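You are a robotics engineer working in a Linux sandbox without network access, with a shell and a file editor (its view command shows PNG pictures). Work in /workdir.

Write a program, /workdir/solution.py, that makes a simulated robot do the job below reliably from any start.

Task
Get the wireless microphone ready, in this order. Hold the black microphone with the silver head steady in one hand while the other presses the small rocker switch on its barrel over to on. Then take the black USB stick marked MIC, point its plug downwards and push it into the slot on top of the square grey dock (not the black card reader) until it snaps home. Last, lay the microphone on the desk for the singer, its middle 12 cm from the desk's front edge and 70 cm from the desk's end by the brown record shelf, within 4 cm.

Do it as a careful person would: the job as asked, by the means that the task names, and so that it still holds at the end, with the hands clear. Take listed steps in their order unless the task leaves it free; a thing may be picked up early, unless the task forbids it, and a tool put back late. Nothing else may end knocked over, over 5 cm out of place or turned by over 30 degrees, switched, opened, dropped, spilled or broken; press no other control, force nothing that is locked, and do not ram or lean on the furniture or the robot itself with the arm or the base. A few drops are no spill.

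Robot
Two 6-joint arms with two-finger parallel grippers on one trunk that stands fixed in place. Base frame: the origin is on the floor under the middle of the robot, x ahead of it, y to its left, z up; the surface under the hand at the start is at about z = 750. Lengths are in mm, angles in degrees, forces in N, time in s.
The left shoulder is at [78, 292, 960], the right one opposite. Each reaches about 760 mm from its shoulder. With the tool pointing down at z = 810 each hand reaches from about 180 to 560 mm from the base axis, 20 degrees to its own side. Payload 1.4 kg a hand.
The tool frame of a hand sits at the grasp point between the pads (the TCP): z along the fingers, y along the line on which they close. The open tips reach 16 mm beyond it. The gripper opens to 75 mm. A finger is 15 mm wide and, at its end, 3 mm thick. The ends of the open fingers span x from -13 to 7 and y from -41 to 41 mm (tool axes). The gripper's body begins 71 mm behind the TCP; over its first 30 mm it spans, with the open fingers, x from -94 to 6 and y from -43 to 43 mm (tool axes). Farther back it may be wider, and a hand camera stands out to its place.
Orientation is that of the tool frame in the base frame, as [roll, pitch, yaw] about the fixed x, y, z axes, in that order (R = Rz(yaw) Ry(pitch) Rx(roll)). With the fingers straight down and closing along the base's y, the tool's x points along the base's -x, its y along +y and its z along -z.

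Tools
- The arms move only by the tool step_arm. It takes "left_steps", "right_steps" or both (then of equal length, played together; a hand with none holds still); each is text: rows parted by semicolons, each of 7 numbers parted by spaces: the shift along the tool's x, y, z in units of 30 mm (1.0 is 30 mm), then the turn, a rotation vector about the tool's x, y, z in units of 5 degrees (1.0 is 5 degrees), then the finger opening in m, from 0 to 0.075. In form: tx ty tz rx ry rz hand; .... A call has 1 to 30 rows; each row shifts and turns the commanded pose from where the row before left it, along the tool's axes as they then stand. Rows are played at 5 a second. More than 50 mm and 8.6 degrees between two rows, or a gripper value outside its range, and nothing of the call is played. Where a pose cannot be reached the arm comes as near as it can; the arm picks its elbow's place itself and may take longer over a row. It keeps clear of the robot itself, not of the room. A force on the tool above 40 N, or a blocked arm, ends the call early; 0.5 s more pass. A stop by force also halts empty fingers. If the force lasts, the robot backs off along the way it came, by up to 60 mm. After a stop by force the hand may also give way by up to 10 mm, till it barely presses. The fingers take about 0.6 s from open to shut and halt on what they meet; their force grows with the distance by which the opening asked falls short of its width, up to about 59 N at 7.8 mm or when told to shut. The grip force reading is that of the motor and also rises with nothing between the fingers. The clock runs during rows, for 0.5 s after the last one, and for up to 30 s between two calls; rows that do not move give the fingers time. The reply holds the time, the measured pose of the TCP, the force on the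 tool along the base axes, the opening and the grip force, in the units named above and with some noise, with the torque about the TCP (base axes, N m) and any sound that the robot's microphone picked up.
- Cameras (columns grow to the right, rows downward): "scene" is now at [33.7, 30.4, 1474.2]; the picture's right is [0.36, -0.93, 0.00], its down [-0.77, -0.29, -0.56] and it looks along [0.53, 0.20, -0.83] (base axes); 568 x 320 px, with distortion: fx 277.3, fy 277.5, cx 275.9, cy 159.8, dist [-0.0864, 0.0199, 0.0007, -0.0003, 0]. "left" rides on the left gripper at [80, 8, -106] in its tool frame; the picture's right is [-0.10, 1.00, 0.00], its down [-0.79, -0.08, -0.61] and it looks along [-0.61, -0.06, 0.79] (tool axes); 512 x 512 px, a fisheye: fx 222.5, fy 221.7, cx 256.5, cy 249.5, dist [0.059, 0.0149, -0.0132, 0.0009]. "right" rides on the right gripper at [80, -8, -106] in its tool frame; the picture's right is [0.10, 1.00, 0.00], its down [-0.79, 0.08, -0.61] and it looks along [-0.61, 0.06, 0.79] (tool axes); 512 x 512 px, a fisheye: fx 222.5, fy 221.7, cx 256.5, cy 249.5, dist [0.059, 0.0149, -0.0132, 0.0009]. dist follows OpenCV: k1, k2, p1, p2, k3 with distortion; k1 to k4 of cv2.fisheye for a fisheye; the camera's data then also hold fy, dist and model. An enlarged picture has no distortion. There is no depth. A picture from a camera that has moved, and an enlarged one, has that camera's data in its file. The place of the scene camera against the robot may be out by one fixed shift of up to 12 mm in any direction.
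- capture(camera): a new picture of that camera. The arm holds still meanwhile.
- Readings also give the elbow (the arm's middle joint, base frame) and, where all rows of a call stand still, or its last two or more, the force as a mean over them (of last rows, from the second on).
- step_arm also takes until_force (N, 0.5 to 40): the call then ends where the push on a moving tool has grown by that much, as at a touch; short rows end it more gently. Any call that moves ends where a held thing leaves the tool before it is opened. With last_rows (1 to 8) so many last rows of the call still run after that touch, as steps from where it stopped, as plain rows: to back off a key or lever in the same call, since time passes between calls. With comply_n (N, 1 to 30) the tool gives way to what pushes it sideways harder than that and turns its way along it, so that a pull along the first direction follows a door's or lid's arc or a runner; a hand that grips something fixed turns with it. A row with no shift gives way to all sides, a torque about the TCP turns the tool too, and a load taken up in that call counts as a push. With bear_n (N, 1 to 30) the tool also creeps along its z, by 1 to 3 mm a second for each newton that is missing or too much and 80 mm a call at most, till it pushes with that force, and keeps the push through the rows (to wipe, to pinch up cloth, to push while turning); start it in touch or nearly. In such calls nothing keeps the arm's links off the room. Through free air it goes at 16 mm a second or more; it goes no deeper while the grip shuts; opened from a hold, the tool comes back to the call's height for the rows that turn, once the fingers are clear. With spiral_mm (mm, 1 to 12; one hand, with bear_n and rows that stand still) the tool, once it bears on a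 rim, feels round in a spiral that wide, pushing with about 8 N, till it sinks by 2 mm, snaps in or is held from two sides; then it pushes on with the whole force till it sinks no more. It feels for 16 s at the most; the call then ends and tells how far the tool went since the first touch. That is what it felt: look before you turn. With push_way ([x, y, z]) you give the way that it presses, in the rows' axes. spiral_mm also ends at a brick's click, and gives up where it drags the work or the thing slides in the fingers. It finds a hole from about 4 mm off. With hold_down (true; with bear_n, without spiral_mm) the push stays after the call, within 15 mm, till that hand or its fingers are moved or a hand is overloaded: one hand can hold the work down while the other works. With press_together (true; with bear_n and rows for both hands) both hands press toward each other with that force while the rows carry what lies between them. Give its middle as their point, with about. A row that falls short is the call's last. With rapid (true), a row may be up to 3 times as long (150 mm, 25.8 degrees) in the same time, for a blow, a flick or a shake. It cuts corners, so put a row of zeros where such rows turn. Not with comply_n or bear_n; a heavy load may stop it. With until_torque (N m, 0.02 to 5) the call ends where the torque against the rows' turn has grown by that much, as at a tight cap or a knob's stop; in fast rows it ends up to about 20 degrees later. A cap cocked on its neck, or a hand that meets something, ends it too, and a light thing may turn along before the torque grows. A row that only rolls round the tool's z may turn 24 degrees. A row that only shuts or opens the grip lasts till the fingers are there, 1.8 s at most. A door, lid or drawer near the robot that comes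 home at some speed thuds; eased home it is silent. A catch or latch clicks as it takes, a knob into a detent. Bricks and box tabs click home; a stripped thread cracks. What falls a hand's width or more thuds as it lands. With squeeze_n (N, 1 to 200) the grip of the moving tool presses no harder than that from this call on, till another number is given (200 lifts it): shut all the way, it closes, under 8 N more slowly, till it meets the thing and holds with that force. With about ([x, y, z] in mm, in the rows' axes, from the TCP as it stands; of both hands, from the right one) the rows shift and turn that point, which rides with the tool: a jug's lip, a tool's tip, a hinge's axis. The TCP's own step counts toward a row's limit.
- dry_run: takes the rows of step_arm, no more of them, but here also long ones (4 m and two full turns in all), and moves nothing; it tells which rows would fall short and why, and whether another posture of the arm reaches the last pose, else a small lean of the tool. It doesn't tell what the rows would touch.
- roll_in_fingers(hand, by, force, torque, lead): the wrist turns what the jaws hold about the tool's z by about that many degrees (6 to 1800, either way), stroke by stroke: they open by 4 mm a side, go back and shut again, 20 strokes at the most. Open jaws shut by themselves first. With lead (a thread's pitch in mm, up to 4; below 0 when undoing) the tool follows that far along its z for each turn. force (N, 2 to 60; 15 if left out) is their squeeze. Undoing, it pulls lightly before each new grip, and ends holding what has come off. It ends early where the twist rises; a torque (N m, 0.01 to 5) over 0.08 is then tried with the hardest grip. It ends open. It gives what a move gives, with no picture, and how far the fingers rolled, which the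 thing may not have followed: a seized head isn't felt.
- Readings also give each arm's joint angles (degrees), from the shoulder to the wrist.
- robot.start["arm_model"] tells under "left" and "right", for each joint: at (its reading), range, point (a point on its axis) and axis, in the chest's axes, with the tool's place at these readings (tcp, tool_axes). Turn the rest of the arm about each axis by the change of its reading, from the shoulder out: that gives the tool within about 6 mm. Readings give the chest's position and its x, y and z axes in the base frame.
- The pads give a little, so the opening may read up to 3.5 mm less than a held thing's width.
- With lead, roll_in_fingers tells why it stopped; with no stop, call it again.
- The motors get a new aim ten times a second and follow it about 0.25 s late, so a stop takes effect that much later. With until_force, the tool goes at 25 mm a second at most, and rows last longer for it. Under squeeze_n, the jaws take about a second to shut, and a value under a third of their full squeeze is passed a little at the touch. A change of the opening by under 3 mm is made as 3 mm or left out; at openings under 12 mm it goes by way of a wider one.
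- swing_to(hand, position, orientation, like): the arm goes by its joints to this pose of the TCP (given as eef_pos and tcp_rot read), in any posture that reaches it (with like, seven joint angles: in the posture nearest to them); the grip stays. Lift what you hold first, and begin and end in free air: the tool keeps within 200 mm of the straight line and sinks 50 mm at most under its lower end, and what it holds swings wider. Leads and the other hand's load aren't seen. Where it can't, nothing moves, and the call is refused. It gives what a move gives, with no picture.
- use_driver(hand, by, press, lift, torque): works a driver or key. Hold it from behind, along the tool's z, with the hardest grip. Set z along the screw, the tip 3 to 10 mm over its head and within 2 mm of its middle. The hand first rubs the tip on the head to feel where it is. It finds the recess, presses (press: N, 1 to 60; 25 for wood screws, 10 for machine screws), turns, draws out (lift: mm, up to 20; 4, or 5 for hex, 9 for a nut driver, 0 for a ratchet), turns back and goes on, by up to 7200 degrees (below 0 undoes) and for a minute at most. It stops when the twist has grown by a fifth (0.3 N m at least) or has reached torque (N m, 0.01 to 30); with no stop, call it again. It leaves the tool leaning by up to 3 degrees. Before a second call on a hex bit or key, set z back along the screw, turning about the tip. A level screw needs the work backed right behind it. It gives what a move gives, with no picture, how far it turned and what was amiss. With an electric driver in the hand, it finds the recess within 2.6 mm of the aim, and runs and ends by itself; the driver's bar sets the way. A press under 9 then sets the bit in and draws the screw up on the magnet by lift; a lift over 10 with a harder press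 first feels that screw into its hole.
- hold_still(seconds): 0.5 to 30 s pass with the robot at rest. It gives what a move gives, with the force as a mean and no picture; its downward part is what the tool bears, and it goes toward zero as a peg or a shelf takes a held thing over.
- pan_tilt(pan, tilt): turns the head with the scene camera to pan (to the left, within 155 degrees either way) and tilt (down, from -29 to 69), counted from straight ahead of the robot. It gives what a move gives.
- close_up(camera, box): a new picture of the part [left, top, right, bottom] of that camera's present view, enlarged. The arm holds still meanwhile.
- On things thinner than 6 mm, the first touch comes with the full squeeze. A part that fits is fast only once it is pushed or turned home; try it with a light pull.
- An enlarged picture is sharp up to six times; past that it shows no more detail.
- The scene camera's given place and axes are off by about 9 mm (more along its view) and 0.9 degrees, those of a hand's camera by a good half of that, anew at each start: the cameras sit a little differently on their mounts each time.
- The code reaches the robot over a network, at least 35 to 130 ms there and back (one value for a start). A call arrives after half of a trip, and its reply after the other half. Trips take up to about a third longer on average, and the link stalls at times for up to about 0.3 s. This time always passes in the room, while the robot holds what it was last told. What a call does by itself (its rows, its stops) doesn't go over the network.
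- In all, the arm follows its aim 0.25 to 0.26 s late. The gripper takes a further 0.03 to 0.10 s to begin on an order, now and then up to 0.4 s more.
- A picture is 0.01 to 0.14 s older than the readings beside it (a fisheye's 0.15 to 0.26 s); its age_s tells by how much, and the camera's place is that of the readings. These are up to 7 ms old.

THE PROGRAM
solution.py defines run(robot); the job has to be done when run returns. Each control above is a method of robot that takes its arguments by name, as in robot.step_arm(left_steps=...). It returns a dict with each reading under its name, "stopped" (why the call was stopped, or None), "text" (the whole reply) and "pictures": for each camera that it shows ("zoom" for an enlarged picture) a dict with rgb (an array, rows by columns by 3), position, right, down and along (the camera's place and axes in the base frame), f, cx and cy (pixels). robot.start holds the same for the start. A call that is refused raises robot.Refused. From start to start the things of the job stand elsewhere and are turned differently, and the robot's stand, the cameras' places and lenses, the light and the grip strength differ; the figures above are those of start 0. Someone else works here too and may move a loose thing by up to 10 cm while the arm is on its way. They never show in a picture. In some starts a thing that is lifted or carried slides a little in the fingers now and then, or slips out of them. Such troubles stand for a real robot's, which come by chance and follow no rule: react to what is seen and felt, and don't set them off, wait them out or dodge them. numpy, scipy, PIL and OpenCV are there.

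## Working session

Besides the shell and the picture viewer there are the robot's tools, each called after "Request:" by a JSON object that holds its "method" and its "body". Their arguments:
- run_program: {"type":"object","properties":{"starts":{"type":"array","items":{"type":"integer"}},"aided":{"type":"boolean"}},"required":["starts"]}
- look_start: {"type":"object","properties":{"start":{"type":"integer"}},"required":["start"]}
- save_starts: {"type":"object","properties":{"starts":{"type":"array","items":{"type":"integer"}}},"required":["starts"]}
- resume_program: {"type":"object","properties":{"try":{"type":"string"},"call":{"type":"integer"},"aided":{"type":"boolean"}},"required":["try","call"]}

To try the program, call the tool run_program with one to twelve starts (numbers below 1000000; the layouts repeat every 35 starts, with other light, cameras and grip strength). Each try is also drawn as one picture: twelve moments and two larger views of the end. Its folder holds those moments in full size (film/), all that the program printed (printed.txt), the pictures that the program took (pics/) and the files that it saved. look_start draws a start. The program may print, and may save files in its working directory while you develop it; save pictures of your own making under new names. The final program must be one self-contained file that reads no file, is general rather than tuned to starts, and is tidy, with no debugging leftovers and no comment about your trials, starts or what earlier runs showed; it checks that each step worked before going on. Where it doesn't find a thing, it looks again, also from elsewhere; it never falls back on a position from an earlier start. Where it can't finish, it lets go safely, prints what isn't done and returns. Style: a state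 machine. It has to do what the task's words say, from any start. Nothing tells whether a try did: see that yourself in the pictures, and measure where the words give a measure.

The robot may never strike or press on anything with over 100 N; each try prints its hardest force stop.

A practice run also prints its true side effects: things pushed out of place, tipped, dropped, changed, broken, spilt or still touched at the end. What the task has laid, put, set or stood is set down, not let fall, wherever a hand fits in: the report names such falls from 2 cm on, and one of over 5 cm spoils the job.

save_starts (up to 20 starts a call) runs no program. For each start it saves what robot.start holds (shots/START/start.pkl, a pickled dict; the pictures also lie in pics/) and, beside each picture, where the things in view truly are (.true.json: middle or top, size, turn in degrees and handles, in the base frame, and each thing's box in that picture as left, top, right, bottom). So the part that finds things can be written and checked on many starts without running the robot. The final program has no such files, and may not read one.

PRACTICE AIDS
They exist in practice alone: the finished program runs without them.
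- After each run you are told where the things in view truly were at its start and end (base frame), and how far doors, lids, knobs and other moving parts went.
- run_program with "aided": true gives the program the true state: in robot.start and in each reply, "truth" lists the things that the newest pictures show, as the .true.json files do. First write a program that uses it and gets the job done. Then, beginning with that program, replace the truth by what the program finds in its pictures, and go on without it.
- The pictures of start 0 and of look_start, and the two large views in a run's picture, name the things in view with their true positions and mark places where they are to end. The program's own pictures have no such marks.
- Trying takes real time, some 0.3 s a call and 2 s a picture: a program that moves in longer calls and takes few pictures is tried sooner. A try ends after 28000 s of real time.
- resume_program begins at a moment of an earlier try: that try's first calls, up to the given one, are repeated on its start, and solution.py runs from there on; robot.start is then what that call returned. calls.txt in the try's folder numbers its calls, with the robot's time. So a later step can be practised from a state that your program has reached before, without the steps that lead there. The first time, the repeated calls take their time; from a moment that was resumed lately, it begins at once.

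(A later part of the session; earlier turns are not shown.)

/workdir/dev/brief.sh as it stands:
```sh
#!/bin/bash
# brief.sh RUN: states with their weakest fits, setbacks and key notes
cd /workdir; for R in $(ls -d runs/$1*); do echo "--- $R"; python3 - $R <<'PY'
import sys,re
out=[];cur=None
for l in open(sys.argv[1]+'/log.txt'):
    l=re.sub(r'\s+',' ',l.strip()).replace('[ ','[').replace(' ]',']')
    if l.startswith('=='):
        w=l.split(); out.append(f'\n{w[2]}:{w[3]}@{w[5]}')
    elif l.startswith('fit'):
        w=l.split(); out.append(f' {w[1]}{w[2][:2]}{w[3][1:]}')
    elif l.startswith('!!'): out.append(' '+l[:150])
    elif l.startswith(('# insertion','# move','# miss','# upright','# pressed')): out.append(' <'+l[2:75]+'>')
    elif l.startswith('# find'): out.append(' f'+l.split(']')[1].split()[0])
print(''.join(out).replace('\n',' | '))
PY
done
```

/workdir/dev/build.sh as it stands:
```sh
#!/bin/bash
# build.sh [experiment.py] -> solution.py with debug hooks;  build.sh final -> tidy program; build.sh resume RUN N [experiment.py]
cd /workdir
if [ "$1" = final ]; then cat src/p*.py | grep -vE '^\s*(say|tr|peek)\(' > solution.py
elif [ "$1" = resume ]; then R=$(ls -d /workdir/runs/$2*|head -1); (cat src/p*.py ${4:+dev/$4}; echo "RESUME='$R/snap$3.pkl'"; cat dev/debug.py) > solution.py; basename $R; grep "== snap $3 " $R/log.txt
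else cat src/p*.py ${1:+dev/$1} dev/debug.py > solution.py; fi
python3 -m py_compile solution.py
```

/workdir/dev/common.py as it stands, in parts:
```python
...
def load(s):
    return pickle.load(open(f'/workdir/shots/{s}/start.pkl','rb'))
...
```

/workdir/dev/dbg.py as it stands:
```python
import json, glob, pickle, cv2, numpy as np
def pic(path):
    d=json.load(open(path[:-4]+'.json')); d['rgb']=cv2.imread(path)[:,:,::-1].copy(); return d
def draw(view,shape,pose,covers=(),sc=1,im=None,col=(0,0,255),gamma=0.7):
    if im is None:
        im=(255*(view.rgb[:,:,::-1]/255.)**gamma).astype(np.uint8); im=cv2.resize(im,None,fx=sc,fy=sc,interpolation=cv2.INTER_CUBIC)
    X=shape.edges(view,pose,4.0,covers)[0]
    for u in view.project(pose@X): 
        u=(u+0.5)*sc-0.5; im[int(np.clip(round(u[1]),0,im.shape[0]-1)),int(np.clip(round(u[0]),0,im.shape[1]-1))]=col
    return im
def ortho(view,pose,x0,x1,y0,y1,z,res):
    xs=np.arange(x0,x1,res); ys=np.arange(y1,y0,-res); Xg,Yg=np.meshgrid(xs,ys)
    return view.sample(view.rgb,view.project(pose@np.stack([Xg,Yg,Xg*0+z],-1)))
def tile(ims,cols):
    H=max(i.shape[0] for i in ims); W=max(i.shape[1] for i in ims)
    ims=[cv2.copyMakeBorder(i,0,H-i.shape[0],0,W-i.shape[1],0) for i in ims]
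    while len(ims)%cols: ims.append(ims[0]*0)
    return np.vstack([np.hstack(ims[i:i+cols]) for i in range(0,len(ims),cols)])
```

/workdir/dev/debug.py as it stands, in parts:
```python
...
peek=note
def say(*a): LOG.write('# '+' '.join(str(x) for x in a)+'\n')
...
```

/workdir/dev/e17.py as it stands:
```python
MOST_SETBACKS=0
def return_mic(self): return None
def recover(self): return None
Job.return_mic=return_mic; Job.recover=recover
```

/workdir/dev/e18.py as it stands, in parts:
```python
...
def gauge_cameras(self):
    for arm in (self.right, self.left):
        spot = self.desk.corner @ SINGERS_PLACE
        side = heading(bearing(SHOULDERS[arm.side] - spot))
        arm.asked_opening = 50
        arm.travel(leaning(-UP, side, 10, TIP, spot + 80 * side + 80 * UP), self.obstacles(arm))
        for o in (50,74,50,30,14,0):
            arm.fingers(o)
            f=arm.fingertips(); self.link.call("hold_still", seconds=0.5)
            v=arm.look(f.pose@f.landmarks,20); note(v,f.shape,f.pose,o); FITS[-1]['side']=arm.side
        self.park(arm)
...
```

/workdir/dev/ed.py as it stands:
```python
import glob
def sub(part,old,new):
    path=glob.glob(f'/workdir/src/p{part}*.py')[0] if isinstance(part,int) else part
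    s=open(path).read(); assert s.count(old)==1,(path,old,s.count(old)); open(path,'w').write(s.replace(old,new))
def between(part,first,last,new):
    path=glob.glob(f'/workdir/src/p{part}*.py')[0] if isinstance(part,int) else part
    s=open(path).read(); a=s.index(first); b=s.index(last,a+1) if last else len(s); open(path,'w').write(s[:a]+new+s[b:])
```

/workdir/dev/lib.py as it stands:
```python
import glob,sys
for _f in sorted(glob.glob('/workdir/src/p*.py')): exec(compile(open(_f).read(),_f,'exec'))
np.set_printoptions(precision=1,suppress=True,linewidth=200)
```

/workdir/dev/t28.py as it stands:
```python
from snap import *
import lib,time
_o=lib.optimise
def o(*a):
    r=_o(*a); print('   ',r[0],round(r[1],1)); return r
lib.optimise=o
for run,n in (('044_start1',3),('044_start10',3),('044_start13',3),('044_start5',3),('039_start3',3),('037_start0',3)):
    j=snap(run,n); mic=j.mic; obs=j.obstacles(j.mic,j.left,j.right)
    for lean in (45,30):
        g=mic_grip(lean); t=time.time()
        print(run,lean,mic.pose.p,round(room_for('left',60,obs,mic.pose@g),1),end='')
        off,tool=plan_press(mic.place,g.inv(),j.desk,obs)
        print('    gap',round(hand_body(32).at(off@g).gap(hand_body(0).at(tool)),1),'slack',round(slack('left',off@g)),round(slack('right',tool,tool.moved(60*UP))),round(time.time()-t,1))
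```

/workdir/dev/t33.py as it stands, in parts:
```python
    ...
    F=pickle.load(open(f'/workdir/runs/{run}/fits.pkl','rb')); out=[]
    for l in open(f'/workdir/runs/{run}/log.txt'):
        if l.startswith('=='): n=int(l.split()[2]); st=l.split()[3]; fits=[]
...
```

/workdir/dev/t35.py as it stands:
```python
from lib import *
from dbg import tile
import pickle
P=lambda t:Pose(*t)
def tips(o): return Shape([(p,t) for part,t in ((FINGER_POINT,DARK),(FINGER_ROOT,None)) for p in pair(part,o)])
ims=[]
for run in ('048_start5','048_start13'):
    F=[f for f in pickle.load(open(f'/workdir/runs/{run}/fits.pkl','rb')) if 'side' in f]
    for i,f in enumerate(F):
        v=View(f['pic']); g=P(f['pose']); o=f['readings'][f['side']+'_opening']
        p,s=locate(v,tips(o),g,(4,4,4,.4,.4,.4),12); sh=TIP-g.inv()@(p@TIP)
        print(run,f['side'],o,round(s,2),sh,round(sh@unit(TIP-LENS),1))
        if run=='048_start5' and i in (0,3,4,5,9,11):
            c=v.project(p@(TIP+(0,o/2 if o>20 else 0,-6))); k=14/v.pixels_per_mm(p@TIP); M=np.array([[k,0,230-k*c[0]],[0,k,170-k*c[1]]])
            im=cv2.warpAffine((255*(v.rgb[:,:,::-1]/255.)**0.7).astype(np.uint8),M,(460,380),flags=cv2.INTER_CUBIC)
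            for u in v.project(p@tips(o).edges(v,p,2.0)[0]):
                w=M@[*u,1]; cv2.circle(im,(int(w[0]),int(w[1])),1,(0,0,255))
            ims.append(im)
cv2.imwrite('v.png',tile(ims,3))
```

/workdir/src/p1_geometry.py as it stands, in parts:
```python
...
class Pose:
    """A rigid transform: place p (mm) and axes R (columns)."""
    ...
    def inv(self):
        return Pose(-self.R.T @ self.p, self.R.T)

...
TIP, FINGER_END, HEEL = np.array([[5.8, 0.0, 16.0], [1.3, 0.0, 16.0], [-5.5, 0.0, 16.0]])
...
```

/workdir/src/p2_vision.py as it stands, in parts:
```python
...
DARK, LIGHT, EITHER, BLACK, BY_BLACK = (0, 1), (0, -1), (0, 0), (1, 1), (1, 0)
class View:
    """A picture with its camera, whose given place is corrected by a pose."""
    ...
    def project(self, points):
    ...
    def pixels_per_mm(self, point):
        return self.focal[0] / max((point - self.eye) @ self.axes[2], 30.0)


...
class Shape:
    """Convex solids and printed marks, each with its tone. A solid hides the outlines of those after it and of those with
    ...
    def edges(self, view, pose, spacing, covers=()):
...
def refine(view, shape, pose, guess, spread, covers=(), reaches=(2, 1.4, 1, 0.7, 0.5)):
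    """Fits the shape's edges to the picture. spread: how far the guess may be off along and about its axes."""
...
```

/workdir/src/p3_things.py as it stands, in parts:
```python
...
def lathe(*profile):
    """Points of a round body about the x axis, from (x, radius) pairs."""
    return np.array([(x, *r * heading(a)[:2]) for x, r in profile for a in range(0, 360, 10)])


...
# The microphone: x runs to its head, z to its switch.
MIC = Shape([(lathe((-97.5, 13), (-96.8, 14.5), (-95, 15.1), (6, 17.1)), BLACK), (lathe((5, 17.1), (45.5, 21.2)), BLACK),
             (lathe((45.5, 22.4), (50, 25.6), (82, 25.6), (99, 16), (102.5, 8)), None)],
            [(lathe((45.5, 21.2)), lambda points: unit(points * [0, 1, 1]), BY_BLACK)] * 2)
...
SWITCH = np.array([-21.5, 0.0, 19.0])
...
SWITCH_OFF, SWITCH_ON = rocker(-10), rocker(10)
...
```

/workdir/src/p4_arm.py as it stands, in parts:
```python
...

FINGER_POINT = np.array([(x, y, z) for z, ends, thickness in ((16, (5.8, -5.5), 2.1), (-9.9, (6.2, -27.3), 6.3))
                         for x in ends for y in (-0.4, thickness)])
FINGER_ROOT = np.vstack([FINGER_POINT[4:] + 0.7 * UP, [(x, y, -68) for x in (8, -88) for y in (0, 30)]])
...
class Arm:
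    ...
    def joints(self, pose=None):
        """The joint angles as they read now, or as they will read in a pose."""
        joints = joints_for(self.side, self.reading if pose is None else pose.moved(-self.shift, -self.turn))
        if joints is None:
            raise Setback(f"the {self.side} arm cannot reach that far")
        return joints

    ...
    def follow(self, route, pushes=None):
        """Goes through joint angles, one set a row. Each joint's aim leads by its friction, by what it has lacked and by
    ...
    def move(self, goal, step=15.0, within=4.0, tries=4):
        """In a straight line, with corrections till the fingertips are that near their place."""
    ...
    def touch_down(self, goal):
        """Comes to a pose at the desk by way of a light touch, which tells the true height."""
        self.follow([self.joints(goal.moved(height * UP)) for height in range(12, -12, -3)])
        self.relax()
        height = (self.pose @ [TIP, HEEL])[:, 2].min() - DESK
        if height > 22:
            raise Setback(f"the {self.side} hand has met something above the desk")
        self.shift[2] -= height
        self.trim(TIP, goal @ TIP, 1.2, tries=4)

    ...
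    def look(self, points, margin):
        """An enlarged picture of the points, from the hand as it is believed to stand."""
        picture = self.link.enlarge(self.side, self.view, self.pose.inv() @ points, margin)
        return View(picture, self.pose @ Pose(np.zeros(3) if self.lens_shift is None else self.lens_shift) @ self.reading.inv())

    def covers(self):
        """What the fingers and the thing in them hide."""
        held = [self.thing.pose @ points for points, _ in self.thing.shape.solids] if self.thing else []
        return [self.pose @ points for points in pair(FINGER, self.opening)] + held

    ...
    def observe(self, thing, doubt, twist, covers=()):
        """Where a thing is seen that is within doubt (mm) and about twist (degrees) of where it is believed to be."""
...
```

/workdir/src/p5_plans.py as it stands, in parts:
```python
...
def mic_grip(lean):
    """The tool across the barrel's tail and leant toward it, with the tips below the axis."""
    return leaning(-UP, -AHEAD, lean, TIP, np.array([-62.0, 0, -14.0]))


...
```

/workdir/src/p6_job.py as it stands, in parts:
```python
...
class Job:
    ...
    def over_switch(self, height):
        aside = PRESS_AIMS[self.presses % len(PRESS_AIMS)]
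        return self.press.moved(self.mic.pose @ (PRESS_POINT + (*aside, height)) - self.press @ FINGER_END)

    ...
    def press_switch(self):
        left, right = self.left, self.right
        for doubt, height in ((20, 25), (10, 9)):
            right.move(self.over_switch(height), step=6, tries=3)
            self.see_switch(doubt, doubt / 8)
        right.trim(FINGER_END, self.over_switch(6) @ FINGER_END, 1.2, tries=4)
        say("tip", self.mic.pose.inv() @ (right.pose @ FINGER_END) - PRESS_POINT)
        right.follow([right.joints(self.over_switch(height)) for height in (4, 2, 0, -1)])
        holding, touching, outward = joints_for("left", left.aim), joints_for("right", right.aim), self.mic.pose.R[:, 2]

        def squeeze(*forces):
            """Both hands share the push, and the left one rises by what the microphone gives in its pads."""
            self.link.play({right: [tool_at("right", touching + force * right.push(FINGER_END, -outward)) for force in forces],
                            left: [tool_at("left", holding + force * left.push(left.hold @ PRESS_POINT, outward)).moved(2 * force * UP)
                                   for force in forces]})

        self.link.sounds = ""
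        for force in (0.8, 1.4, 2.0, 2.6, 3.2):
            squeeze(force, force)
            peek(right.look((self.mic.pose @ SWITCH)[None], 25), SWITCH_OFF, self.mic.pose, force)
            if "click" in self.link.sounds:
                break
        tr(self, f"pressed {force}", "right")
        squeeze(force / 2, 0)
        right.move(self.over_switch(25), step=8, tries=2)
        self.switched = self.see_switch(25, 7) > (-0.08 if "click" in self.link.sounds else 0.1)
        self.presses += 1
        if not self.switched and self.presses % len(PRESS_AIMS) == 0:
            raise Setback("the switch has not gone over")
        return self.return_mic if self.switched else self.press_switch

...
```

View /workdir/dev/v.png

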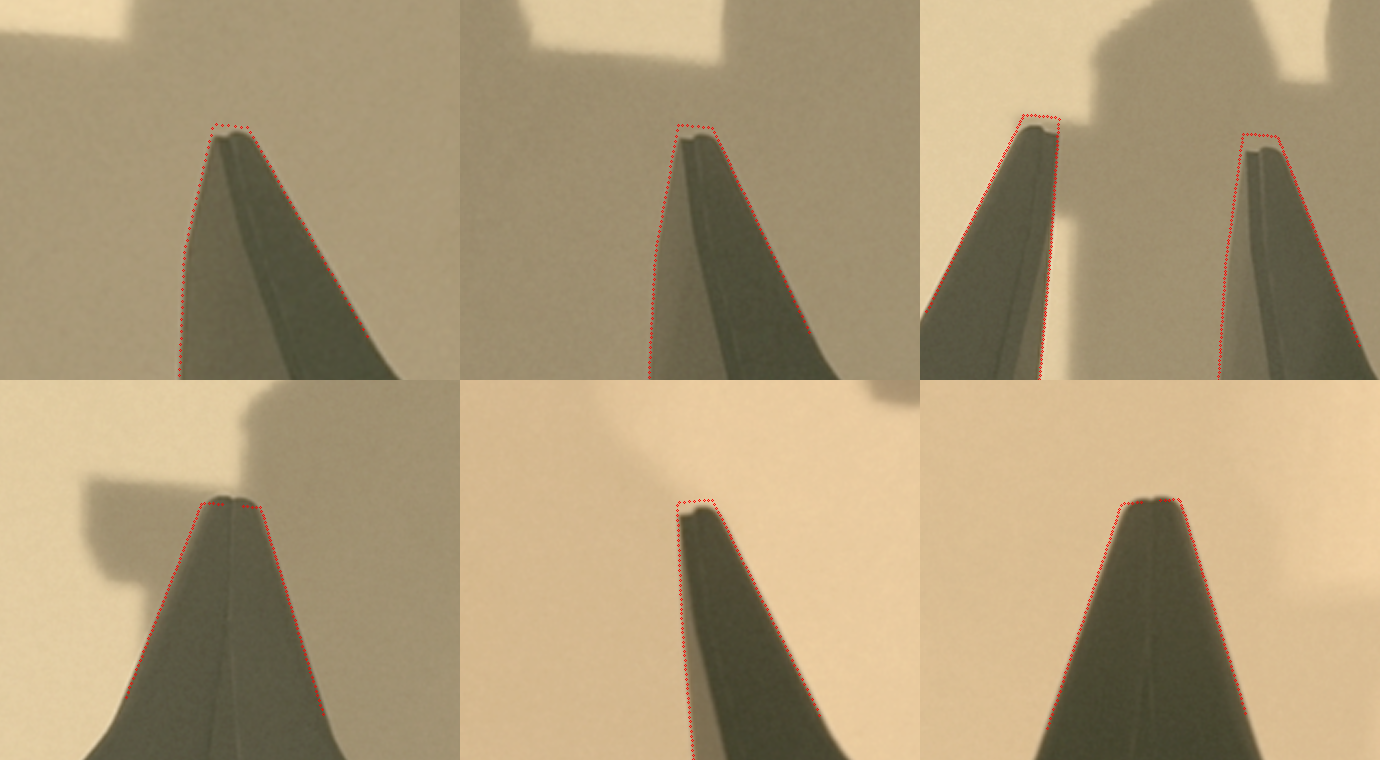

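```bash
cd /workdir/dev; cat > /tmp/ed1.py <<'E'
from ed import *
sub(4,"((16, (5.8, -5.5), 2.1), (-9.9, (6.2, -27.3), 6.3))","((16, (5.8, -5.5), 2.6), (-9.9, (6.2, -27.3), 6.8))")
sub(4,"for y in (-0.4, thickness)","for y in (0.1, thickness)")
sub(5,"np.array([-62.0, 0, -14.0])","np.array([-50.0, 0, -14.0])")
sub(6,"arm.asked_opening = 50","arm.asked_opening = 66")
sub(6,'''        self.link.sounds = ""
        for force in (0.8''','''        for force in (0.8''')
sub(6,'''        right.follow([right.joints(self.over_switch(height)) for height in (4, 2, 0, -1)])''','''        self.link.sounds = ""
        right.follow([right.joints(self.over_switch(height)) for height in (4, 2, 0, -1)])''')
sub(6,'''            peek(right.look((self.mic.pose @ SWITCH)[None], 25), SWITCH_OFF, self.mic.pose, force)
''','''            say("contact", force, "click" in self.link.sounds, right.observe(self.mic, 12, 4, right.covers()).inv() @ (right.pose @ [TIP, HEEL]).reshape(2, 3))
''')
sub(6,"right.move(self.over_switch(25), step=8, tries=2)\n        self.switched","right.move(self.over_switch(40), step=8, tries=2)\n        self.switched")
sub(4,"        self.shift[2] -= height\n","        say(\"touch\", round(height, 1))\n        self.shift[2] -= height\n")
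E
PYTHONPATH=. python3 /tmp/ed1.py; python3 t35.py | grep -v " 0.0 \| 14.0 " | head -8; python3 t28.py; ./build.sh e17.py
```

```text
048_start5 right 49.9 0.89 [-3.7  3.9  2.8] 4.3
048_start5 right 74.1 1.0 [-3.3  4.2  2.8] 4.1
048_start5 right 49.9 0.9 [-3.5  4.2  3. ] 4.4
048_start5 right 30.0 0.83 [-3.3  4.1  2.2] 3.6
048_start5 left 49.9 1.0 [-1.4  1.7 11.2] 10.3
048_start5 left 74.1 1.0 [-1.2  1.6 10.9] 10.0
048_start5 left 49.9 0.99 [-1.1  1.7 11.2] 10.2
048_start5 left 30.0 0.98 [-1.   1.8 10.6] 9.5
044_start1 45 [583.9 105.  771.5] 24.7    [-99.5 -94.4  -3.6  25.    0.4  23.6   0.2] 10.9
    gap 17.1 slack 43 17 0.8
044_start1 30 [583.9 105.  771.5] 17.2    [-186.4 -179.3   -0.8   -0.1   -3.    43.5   -0. ] 8.6
    gap 18.3 slack 60 24 0.8
044_start10 45 [516.9  92.8 771.5] 21.5    [-100.   -99.1   -3.5   10.5   -1.2   24.2   -0.1] 12.1
    gap 18.4 slack 37 16 0.9
044_start10 30 [516.9  92.8 771.5] 37.7    [-63.3 -65.   -1.8  17.3  -1.8  43.4   0.1] 9.9
    gap 17.9 slack 47 16 0.9
044_start13 45 [536.7  37.3 771.5] 21.0    [-78.2 -94.2 -14.4  11.2   0.3  24.4   0.1] 11.9
    gap 18.5 slack 50 16 0.9
044_start13 30 [536.7  37.3 771.5] 28.7    [-52.7 -35.5  -0.9  22.6  -1.6  45.   -0.1] 9.8
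    gap 20.1 slack 53 16 0.9
044_start5 45 [528.6  98.1 771.5] 22.1    [ -80.4 -129.   -16.2    9.7   -4.3   26.1    0.5] 10.7
    gap 22.5 slack 46 16 1.2
044_start5 30 [528.6  98.1 771.5] 34.8    [-70.5 -49.  -26.3  10.3   0.3  42.6  -0.1] 9.8
    gap 16.3 slack 45 16 0.9
039_start3 45 [527.4 114.3 771.5] 24.7    [ -83.5 -116.7   -2.4   16.1   -2.6   22.8   -0.3] 11.6
    gap 16.5 slack 39 16 0.9
039_start3 30 [527.4 114.3 771.5] 35.5    [-91.9 -92.5  -8.2   8.6   0.3  43.7   0.3] 9.8
    gap 18.1 slack 53 17 0.9
037_start0 45 [557.5 112.  771.5] 22.3    [ -88.8 -116.3    1.4   20.6   -2.9   22.9    0. ] 11.2
    gap 16.8 slack 41 17 0.8
037_start0 30 [557.5 112.  771.5] 25.1    [-84.6 -79.2  -1.6  23.1   0.   43.4  -0. ] 9.1
    gap 17.5 slack 47 18 0.8
```

Request:
{"method": "run_program", "body": {"starts": [5,13,3], "aided": true}}

```text
start 5: the program ran to its end; ended at 138 s after 91 calls; force stops 0; side effects: microphone is still touched; picture: runs/049_start5/film.png
truly, at the start (base frame, mm): wireless microphone middle [522.0, 101.0, 772.0], turned -135.0 degrees; microphone switch middle [516.0, 124.0, 787.0], turned to -10.0 degrees (shut -10.0, open 10.0); usb dock middle [586.0, -74.0, 766.0], turned 178.0 degrees; pitch wheel middle [382.0, -403.0, 790.0], turned to -0.0 degrees (shut -40.0, open 40.0); modulation wheel middle [361.0, -425.0, 790.0], turned to -0.0 degrees (shut 0.0, open 80.0); octave down button middle [425.0, -445.0, 807.0], slid to -0.0 (shut 0.0, open 2.0); volume slider middle [338.0, -447.0, 813.0], slid to 22.0 (shut 0.0, open 44.0); octave up button middle [405.0, -466.0, 807.0], slid to -0.0 (shut 0.0, open 2.0); usb stick middle [545.0, -240.0, 754.0], turned -65.0 degrees; midi keyboard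 power switch middle [382.0, -489.0, 808.0], turned to 10.0 degrees (shut -10.0, open 10.0); first octave c key middle [322.0, -477.0, 799.0], turned to -0.0 degrees (shut 0.0, open 3.0); usb stick middle [561.0, -351.0, 754.0], turned -73.0 degrees; usb stick middle [582.0, -306.0, 754.0], turned -35.0 degrees; usb stick middle [585.0, -259.0, 754.0], turned -56.0 degrees; first octave c sharp key middle [338.0, -508.0, 804.0], turned to -0.0 degrees (shut 0.0, open 3.0); first octave d key middle [305.0, -497.0, 799.0], turned to -0.0 degrees (shut 0.0, open 3.0)
truly, at the end (base frame, mm): wireless microphone middle [458.0, -73.0, 795.0], turned 89.0 degrees; microphone switch middle [450.0, -55.0, 815.0], turned to 10.0 degrees (shut -10.0, open 10.0); usb dock middle [586.0, -74.0, 766.0], turned 178.0 degrees; microphone receiver middle [410.0, -14.0, 754.0], turned -135.0 degrees; reader cord middle [616.0, -71.0, 754.0]; card reader middle [623.0, 13.0, 763.0], turned -133.0 degrees; usb stick middle [545.0, -240.0, 754.0], turned -65.0 degrees; usb stick middle [585.0, -259.0, 754.0], turned -56.0 degrees; usb stick middle [582.0, -306.0, 754.0], turned -35.0 degrees; usb stick middle [561.0, -351.0, 754.0], turned -73.0 degrees; memory card middle [776.0, -11.0, 751.0], turned -125.0 degrees; memory card middle [816.0, 16.0, 751.0], turned -150.0 degrees; tape eject key middle [819.0, -247.0, 792.0], slid to -0.0 (shut 0.0, open 2.0); tape stop key middle [839.0, -228.0, 792.0], slid to -0.0 (shut 0.0, open 2.0); top drawer unit drawer middle [751.0, 69.0, 503.0], slid to 0.0 (shut 0.0, open 455.0); tape forward key middle [858.0, -208.0, 792.0], slid to -0.0 (shut 0.0, open 2.0)
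truly, parts that move: microphone switch turns from -10 (shut) to 10 (open) degrees: -10 at the start, -10 to 10 on the way, 10 at the end; pitch wheel turns from -40 (shut) to 40 (open) degrees: -0 at the start, -0 to -0 on the way, -0 at the end; modulation wheel turns from 0 (shut) to 80 (open) degrees: -0 at the start, -0 to -0 on the way, -0 at the end; octave down button slides from 0 (shut) to 2 (open) mm: -0 at the start, -0 to -0 on the way, -0 at the end; volume slider slides from 0 (shut) to 44 (open) mm: 22 at the start, 22 to 22 on the way, 22 at the end; octave up button slides from 0 (shut) to 2 (open) mm: -0 at the start, -0 to -0 on the way, -0 at the end; midi keyboard power switch turns from -10 (shut) to 10 (open) degrees: 10 at the start, 10 to 10 on the way, 10 at the end; first octave c key turns from 0 (shut) to 3 (open) degrees: -0 at the start, -0 to -0 on the way, -0 at the end
done: switch the microphone on
NOT done: plug the MIC stick into the dock
NOT done: lay the microphone at the singer's place

start 13: the program ran to its end; ended at 140 s after 95 calls; force stops 0; side effects: microphone is still touched; picture: runs/049_start13/film.png
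truly, at the start (base frame, mm): wireless microphone middle [522.0, 31.0, 772.0], turned -135.0 degrees; usb dock middle [593.0, -174.0, 766.0], turned 63.0 degrees; microphone receiver middle [410.0, -85.0, 754.0], turned -135.0 degrees; pitch wheel middle [382.0, -474.0, 790.0], turned to -0.0 degrees (shut -40.0, open 40.0); usb stick middle [545.0, -310.0, 754.0], turned -65.0 degrees; modulation wheel middle [361.0, -495.0, 790.0], turned to -0.0 degrees (shut 0.0, open 80.0); volume slider middle [338.0, -518.0, 813.0], slid to 22.0 (shut 0.0, open 44.0); reader cord middle [578.0, -136.0, 754.0]; octave down button middle [425.0, -515.0, 807.0], slid to -0.0 (shut 0.0, open 2.0); usb stick middle [585.0, -330.0, 754.0], turned -57.0 degrees; first octave c key middle [323.0, -548.0, 799.0], turned to -0.0 degrees (shut 0.0, open 3.0); octave up button middle [405.0, -537.0, 807.0], slid to -0.0 (shut 0.0, open 2.0)
truly, at the end (base frame, mm): wireless microphone middle [429.0, -52.0, 791.0], turned 128.0 degrees; microphone switch middle [426.0, -34.0, 811.0], turned to 10.0 degrees (shut -10.0, open 10.0); usb dock middle [593.0, -174.0, 766.0], turned 63.0 degrees; microphone receiver middle [410.0, -85.0, 754.0], turned -135.0 degrees; reader cord middle [578.0, -136.0, 754.0]; card reader middle [622.0, -56.0, 763.0], turned -135.0 degrees; usb stick middle [545.0, -310.0, 754.0], turned -65.0 degrees; usb stick middle [585.0, -330.0, 754.0], turned -57.0 degrees; memory card middle [776.0, -81.0, 751.0], turned -125.0 degrees; usb stick middle [582.0, -376.0, 754.0], turned -35.0 degrees; memory card middle [816.0, -55.0, 751.0], turned -150.0 degrees; usb stick middle [561.0, -421.0, 754.0], turned -73.0 degrees; pitch wheel middle [382.0, -474.0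, 790.0], turned to -0.0 degrees (shut -40.0, open 40.0); top drawer unit drawer middle [751.0, -2.0, 503.0], slid to 0.0 (shut 0.0, open 455.0)
truly, parts that move: pitch wheel turns from -40 (shut) to 40 (open) degrees: -0 at the start, -0 to -0 on the way, -0 at the end; modulation wheel turns from 0 (shut) to 80 (open) degrees: -0 at the start, -0 to -0 on the way, -0 at the end; volume slider slides from 0 (shut) to 44 (open) mm: 22 at the start, 22 to 22 on the way, 22 at the end; octave down button slides from 0 (shut) to 2 (open) mm: -0 at the start, -0 to -0 on the way, -0 at the end; first octave c key turns from 0 (shut) to 3 (open) degrees: -0 at the start, -0 to -0 on the way, -0 at the end; octave up button slides from 0 (shut) to 2 (open) mm: -0 at the start, -0 to -0 on the way, -0 at the end; first octave d key turns from 0 (shut) to 3 (open) degrees: -0 at the start, -0 to -0 on the way, -0 at the end; first octave e key turns from 0 (shut) to 3 (open) degrees: -0 at the start, -0 to -0 on the way, -0 at the end
done: switch the microphone on
NOT done: plug the MIC stick into the dock
NOT done: lay the microphone at the singer's place

start 3: the program ran to its end; ended at 110 s after 59 calls; force stops 0; side effects: microphone is still touched; picture: runs/049_start3/film.png
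truly, at the start (base frame, mm): wireless microphone middle [522.0, 101.0, 772.0], turned -135.0 degrees; usb dock middle [522.0, -137.0, 764.0], turned -49.0 degrees; microphone receiver middle [410.0, -14.0, 754.0], turned -135.0 degrees; pitch wheel middle [382.0, -403.0, 790.0], turned to -0.0 degrees (shut -40.0, open 40.0); modulation wheel middle [361.0, -425.0, 790.0], turned to -0.0 degrees (shut 0.0, open 80.0); volume slider middle [338.0, -447.0, 813.0], slid to 22.0 (shut 0.0, open 44.0); reader cord middle [560.0, -50.0, 754.0]; usb stick middle [545.0, -240.0, 754.0], turned -65.0 degrees; octave down button middle [425.0, -445.0, 807.0], slid to -0.0 (shut 0.0, open 2.0); first octave c key middle [322.0, -477.0, 799.0], turned to -0.0 degrees (shut 0.0, open 3.0)
truly, at the end (base frame, mm): wireless microphone middle [432.0, 23.0, 798.0], turned -28.0 degrees; microphone switch middle [426.0, 46.0, 813.0], turned to 10.0 degrees (shut -10.0, open 10.0); usb dock middle [522.0, -137.0, 764.0], turned -49.0 degrees; microphone receiver middle [410.0, -14.0, 754.0], turned -135.0 degrees; reader cord middle [560.0, -50.0, 754.0]; card reader middle [622.0, 14.0, 763.0], turned -135.0 degrees; usb stick middle [545.0, -240.0, 754.0], turned -65.0 degrees; usb stick middle [585.0, -259.0, 754.0], turned -57.0 degrees; memory card middle [776.0, -11.0, 751.0], turned -125.0 degrees; usb stick middle [582.0, -306.0, 754.0], turned -35.0 degrees; memory card middle [816.0, 16.0, 751.0], turned -150.0 degrees; usb stick middle [561.0, -351.0, 754.0], turned -73.0 degrees; top drawer unit drawer middle [751.0, 69.0, 503.0], slid to 0.0 (shut 0.0, open 455.0)
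truly, parts that move: pitch wheel turns from -40 (shut) to 40 (open) degrees: -0 at the start, -0 to -0 on the way, -0 at the end; modulation wheel turns from 0 (shut) to 80 (open) degrees: -0 at the start, -0 to -0 on the way, -0 at the end; volume slider slides from 0 (shut) to 44 (open) mm: 22 at the start, 22 to 22 on the way, 22 at the end; octave down button slides from 0 (shut) to 2 (open) mm: -0 at the start, -0 to -0 on the way, -0 at the end; first octave c key turns from 0 (shut) to 3 (open) degrees: -0 at the start, -0 to -0 on the way, -0 at the end; first octave f key turns from 0 (shut) to 3 (open) degrees: -0 at the start, -0 to -0 on the way, -0 at the end; first octave g key turns from 0 (shut) to 3 (open) degrees: -0 at the start, -0 to -0 on the way, -0 at the end; first octave e key turns from 0 (shut) to 3 (open) degrees: -0 at the start, -0 to -0 on the way, -0 at the end
done: switch the microphone on
NOT done: plug the MIC stick into the dock
NOT done: lay the microphone at the singer's place
```

```bash
cd /workdir; dev/brief.sh 049; for s in 5 13 3; do echo; grep -h -A1 "^# contact" runs/049_start$s/log.txt | grep -v "^--" | grep "contact\|^ \[" | paste - - | tr -s ' '; grep -h "^# pressed\|^# tip\|^# touch " runs/049_start$s/log.txt | cut -c1-200; done
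```

```text
--- runs/049_start13
 | 0:clear_hands@0 | 1:survey@2 f0.85 f0.9 f0.93 | 2:gauge_cameras@8 0ot.99 1ot.00 | 3:take_mic@16 2mi.98 3mi.72 | 4:offer_mic@30 4mi.91 5mi.93 6of.92 7on.40 | 5:press_switch@38 8mi.90 9of.60 10on.34 11mi.86 12of.48 13on.25 14mi.89 15mi.88 16mi.90 17mi.87 18mi.49 19mi.76 <pressed 3.2 true [426.0, -51.0, 791.0] tilt 96 roll -5 yaw -77 sw [423.0,> 20mi.79 21of.87 22on.39 | 6:press_switch@69 23mi.78 24of.76 25on.34 26mi.84 27of.81 28on.31 29mi.84 30mi.82 31mi.83 <pressed 2.0 true [428.0, -52.0, 790.0] tilt 99 roll -5 yaw -77 sw [425.0,> 32mi.85 33of.38 34on.76 | 7:return_mic@95
--- runs/049_start3
 | 0:clear_hands@0 | 1:survey@2 f0.0 f0.86 f0.95 f0.58 f0.89 | 2:gauge_cameras@10 0ot.00 1ot.00 | 3:take_mic@18 2mi.97 3mi.74 | 4:offer_mic@30 4mi.92 5mi.92 6of.99 7on.49 | 5:press_switch@38 8mi.91 9of.86 10on.25 11mi.90 12of.70 13on.37 14mi.92 15mi.92 <pressed 1.4 true [431.0, 23.0, 797.0] tilt 84 roll 7 yaw -78 sw [424.0, 4> 16mi.92 17of.26 18on.88 | 6:return_mic@59
--- runs/049_start5
 | 0:clear_hands@0 | 1:survey@2 f0.84 f0.92 f0.94 | 2:gauge_cameras@8 0ot.00 1ot.00 | 3:take_mic@16 2mi.98 3mi.73 | 4:offer_mic@29 4mi.90 5mi.90 6of.00 7on.55 | 5:press_switch@38 8mi.88 9of.90 10on.29 11mi.87 12of.70 13on.58 14mi.86 15mi.88 16mi.86 17mi.74 18mi.46 19mi.86 <pressed 3.2 true [456.0, -74.0, 797.0] tilt 94 roll 2 yaw -70 sw [448.0, > 20mi.92 21of.99 22on.55 | 6:press_switch@69 23mi.80 24of.96 25on.26 26mi.80 27of.72 28on.26 29mi.79 <pressed 0.8 true [457.0, -73.0, 794.0] tilt 97 roll 3 yaw -70 sw [450.0, > 30mi.85 31of.29 32on.83 | 7:return_mic@91

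# contact 0.8 False [[-16.4 -5. 26.2]	 [-15.9 6.1 28.5]]
# contact 1.4 False [[-16.7 -5.2 26.1]	 [-16.2 5.9 28.4]]
# contact 2.0 False [[-16.9 -5.2 25.8]	 [-16.4 5.9 28.1]]
# contact 2.6 False [[-16.3 -4.4 25.5]	 [-16.1 6.6 27.8]]
# contact 3.2 False [[-18. -5.7 26.4]	 [-17.6 5.3 28.8]]
# contact 0.8 True [[-11.9 -7.6 22.7]	 [-11.4 3.5 24.9]]
# touch 5.4
# tip [-0.1  0.   5.3]
# pressed 3.2 true [456.0, -74.0, 797.0] tilt 94 roll 2 yaw -70 sw [448.0, -55.0, 817.0] -9.2 | believed [465.4 -74.9 806.8] pitch 11 roll 0 yaw -73 sw [458.2 -51.1 821.3]
# tip [-0.1 -4.3  7. ]
# pressed 0.8 true [457.0, -73.0, 794.0] tilt 97 roll 3 yaw -70 sw [450.0, -55.0, 814.0] 10.0 | believed [465.  -74.2 805.4] pitch 11 roll 1 yaw -73 sw [457.4 -50.7 819.9]

# contact 0.8 False [[-17.6 -3.6 25.4]	 [-15.3 7.2 27.8]]
# contact 1.4 False [[-17.7 -3.2 25.2]	 [-15.4 7.6 27.6]]
# contact 2.0 False [[-18.1 -3.4 25.4]	 [-15.8 7.4 27.8]]
# contact 2.6 False [[-17.6 -3.4 25.2]	 [-15.5 7.4 27.6]]
# contact 3.2 False [[-17.3 -2.4 24.6]	 [-15.4 8.4 27.4]]
# contact 0.8 False [[-12.3 -5.5 23.3]	 [ -9.8 5.4 24.7]]
# contact 1.4 False [[-11.9 -6. 23.1]	 [ -9.5 4.9 24.6]]
# contact 2.0 True [[-10.2 -7.1 20.4]	 [ -7.9 3.9 21.7]]
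# touch 3.1
# tip [-0.5  0.7  6.2]
# pressed 3.2 true [426.0, -51.0, 791.0] tilt 96 roll -5 yaw -77 sw [423.0, -31.0, 811.0] -9.3 | believed [437.  -44.5 809.7] pitch 11 roll -8 yaw -78 sw [434.5 -19.8 824.1]
# tip [ 1.7 -4.9  4.9]
# pressed 2.0 true [428.0, -52.0, 790.0] tilt 99 roll -5 yaw -77 sw [425.0, -33.0, 810.0] 10.0 | believed [438.2 -46.3 810.2] pitch 11 roll -2 yaw -78 sw [433.7 -22.  824.8]

# contact 0.8 False [[-14.6 -4.4 25.3]	 [-14.1 6.8 27.2]]
# contact 1.4 True [[-13.5 -4.9 23.3]	 [-13.1 6.2 25.2]]
# touch 3.4
# tip [1.3 0.5 7.4]
# pressed 1.4 true [431.0, 23.0, 797.0] tilt 84 roll 7 yaw -78 sw [424.0, 46.0, 812.0] 10.0 | believed [431.5  31.6 807.5] pitch 11 roll 8 yaw -79 sw [424.2  55.3 821.9]
```

```bash
cd /workdir/dev; cat > t36.py <<'E'
from lib import *
from dbg import tile
import pickle,re
P=lambda t:Pose(*t)
def mic(tone,dr):
    return Shape([(lathe((-97.5, 13), (-96.8, 14.5), (-95, 15.1+dr), (6, 17.1+dr)), tone), (lathe((5, 17.1+dr), (45.5, 21.2+dr)), tone),MIC.solids[2]],[(MIC.marks[0][0],MIC.marks[0][1],(tone[0],0))]*2)
ims=[]
for run in ('049_start5','049_start13','049_start3'):
    F=pickle.load(open(f'/workdir/runs/{run}/fits.pkl','rb')); txt=open(f'/workdir/runs/{run}/log.txt').read()
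    for m in list(re.finditer(r'fit (\d+) mic[^\n]*\n# contact (\S+) False \[\[(.*?)\]',txt))[:2]:
        f=F[int(m[1])]; v=View(f['pic']); p=P(f['pose']); tip=p@np.array(m[3].split(),float); out=[]
        for tone,dr in ((BLACK,0),(BLACK,-.5),(DARK,0),(DARK,.5)):
            q,s=refine(v,mic(tone,dr),p,p,(8,8,8,.1,3,3),f['covers'],reaches=(1.4,1,.7,.5,.5)); out.append(f'{s:.2f} {q.inv()@tip}')
        print(run,m[1],round(v.pixels_per_mm(p.p),1),*out)
    im=cv2.resize((255*(v.rgb[:,:,::-1]/255.)**0.6).astype(np.uint8),None,fx=1.4,fy=1.4,interpolation=cv2.INTER_CUBIC)
    for u in (v.project(p@MIC.edges(v,p,4.0,f['covers'])[0])+.5)*1.4-.5:
        if 0<u[0]<715 and 0<u[1]<715: im[int(round(u[1])),int(round(u[0]))]=(0,0,255)
    ims.append(im)
cv2.imwrite('v.png',tile(ims[:2],2))
E
python3 t36.py
```

```text
049_start5 14 3.2 0.69 [-16.4  -5.1  26.3] 0.70 [-15.9  -2.7  23.4] 0.71 [-15.4  -2.7  23.2] 0.71 [-15.7  -5.1  26.1]
049_start5 15 3.2 0.74 [-16.9  -5.5  26.5] 0.74 [-16.2  -3.   23.4] 0.72 [-15.6  -2.7  22.9] 0.71 [-16.   -5.1  25.9]
049_start13 14 3.1 0.73 [-17.7  -3.7  25.5] 0.73 [-16.9  -0.7  22.3] 0.67 [-16.4  -1.8  23.2] 0.66 [-17.   -4.4  26. ]
049_start13 15 3.0 0.71 [-17.8  -3.1  25.1] 0.72 [-17.   -0.5  22.2] 0.65 [-16.6  -1.6  23.2] 0.65 [-17.2  -4.3  26.1]
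049_start3 14 3.1 0.73 [-14.6  -4.4  25.3] 0.73 [-14.3  -1.7  22. ] 0.72 [-14.   -1.8  22. ] 0.71 [-14.2  -4.1  24.9]
```

View /workdir/dev/v.png

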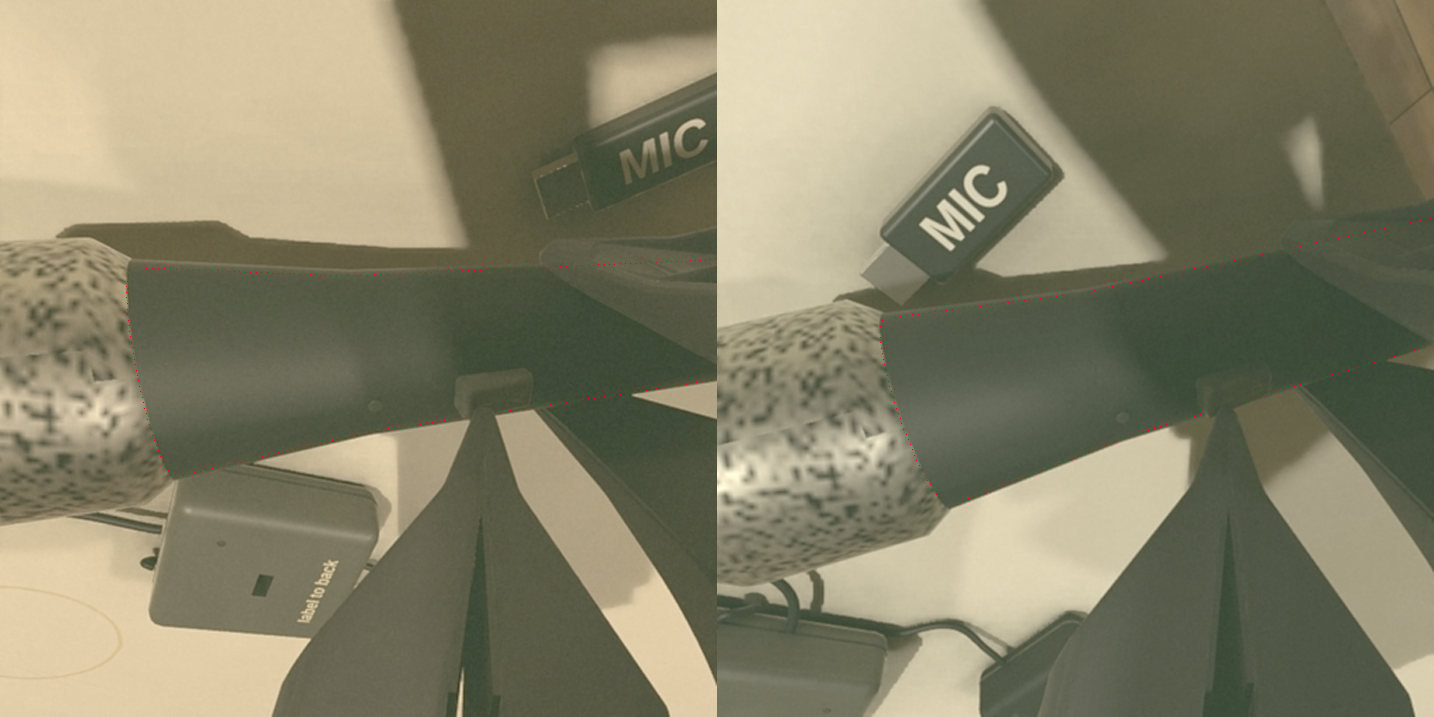

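```bash
cd /workdir/dev; cat > /tmp/ed1.py <<'E'
from ed import *
sub(3,"""MIC = Shape([(lathe((-97.5, 13), (-96.8, 14.5), (-95, 15.1), (6, 17.1)), BLACK), (lathe((5, 17.1), (45.5, 21.2)), BLACK),""",
"""MIC = Shape([(lathe((-97.5, 12.5), (-96.8, 14), (-95, 14.6), (6, 16.6)), BLACK), (lathe((5, 16.6), (45.5, 20.7)), BLACK),""")
E
PYTHONPATH=. python3 /tmp/ed1.py; cat > t37.py <<'E'
from lib import *
from dbg import tile
import pickle,re
P=lambda t:Pose(*t)
ims=[]
for run in ('049_start5','049_start13','049_start3'):
    F=pickle.load(open(f'/workdir/runs/{run}/fits.pkl','rb')); txt=open(f'/workdir/runs/{run}/log.txt').read()
    ms=list(re.finditer(r'fit (\d+) mic[^\n]*\n# contact (\S+) \w+ \[\[(.*?)\]\s*\[(.*?)\]',txt))
    for m in (ms[0],ms[-1]):
        f=F[int(m[1])]; v=View(f['pic']); p=P(f['pose']); tip,heel=(p@np.array(m[k].split(),float) for k in(3,4))
        q,s=refine(v,MIC,p,p,(8,8,8,.1,3,3),f['covers'])
        c=v.project(q@SWITCH); k=13/v.pixels_per_mm(q@SWITCH); M=np.array([[k,0,260-k*c[0]],[0,k,150-k*c[1]]])
        G=np.log(v.grey+4); G=cv2.warpAffine(G,M,(460,380),flags=cv2.INTER_CUBIC)
        im=cv2.cvtColor(np.clip(60+(G-np.percentile(G,20))*200,0,255).astype(np.uint8),cv2.COLOR_GRAY2BGR)
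        for u in v.project(q@SWITCH_OFF.edges(v,q,1.0)[0]):
            w=M@[*u,1]; im[int(w[1]),int(w[0])]=(0,0,255)
        for x,col in((tip,(0,255,0)),(heel,(255,0,0))):
            w=M@[*v.project(x),1]; cv2.circle(im,(int(w[0]),int(w[1])),4,col)
        ims.append(im); print(q.inv()@tip)
cv2.imwrite('v.png',tile(ims,3))
E
python3 t37.py
```

```text
[-15.9  -2.7  23.5]
[-11.6  -5.5  20. ]
[-16.9  -0.8  22.4]
[-9.6 -4.6 17.3]
[-14.3  -1.8  22.1]
[-13.2  -2.4  20.3]
```

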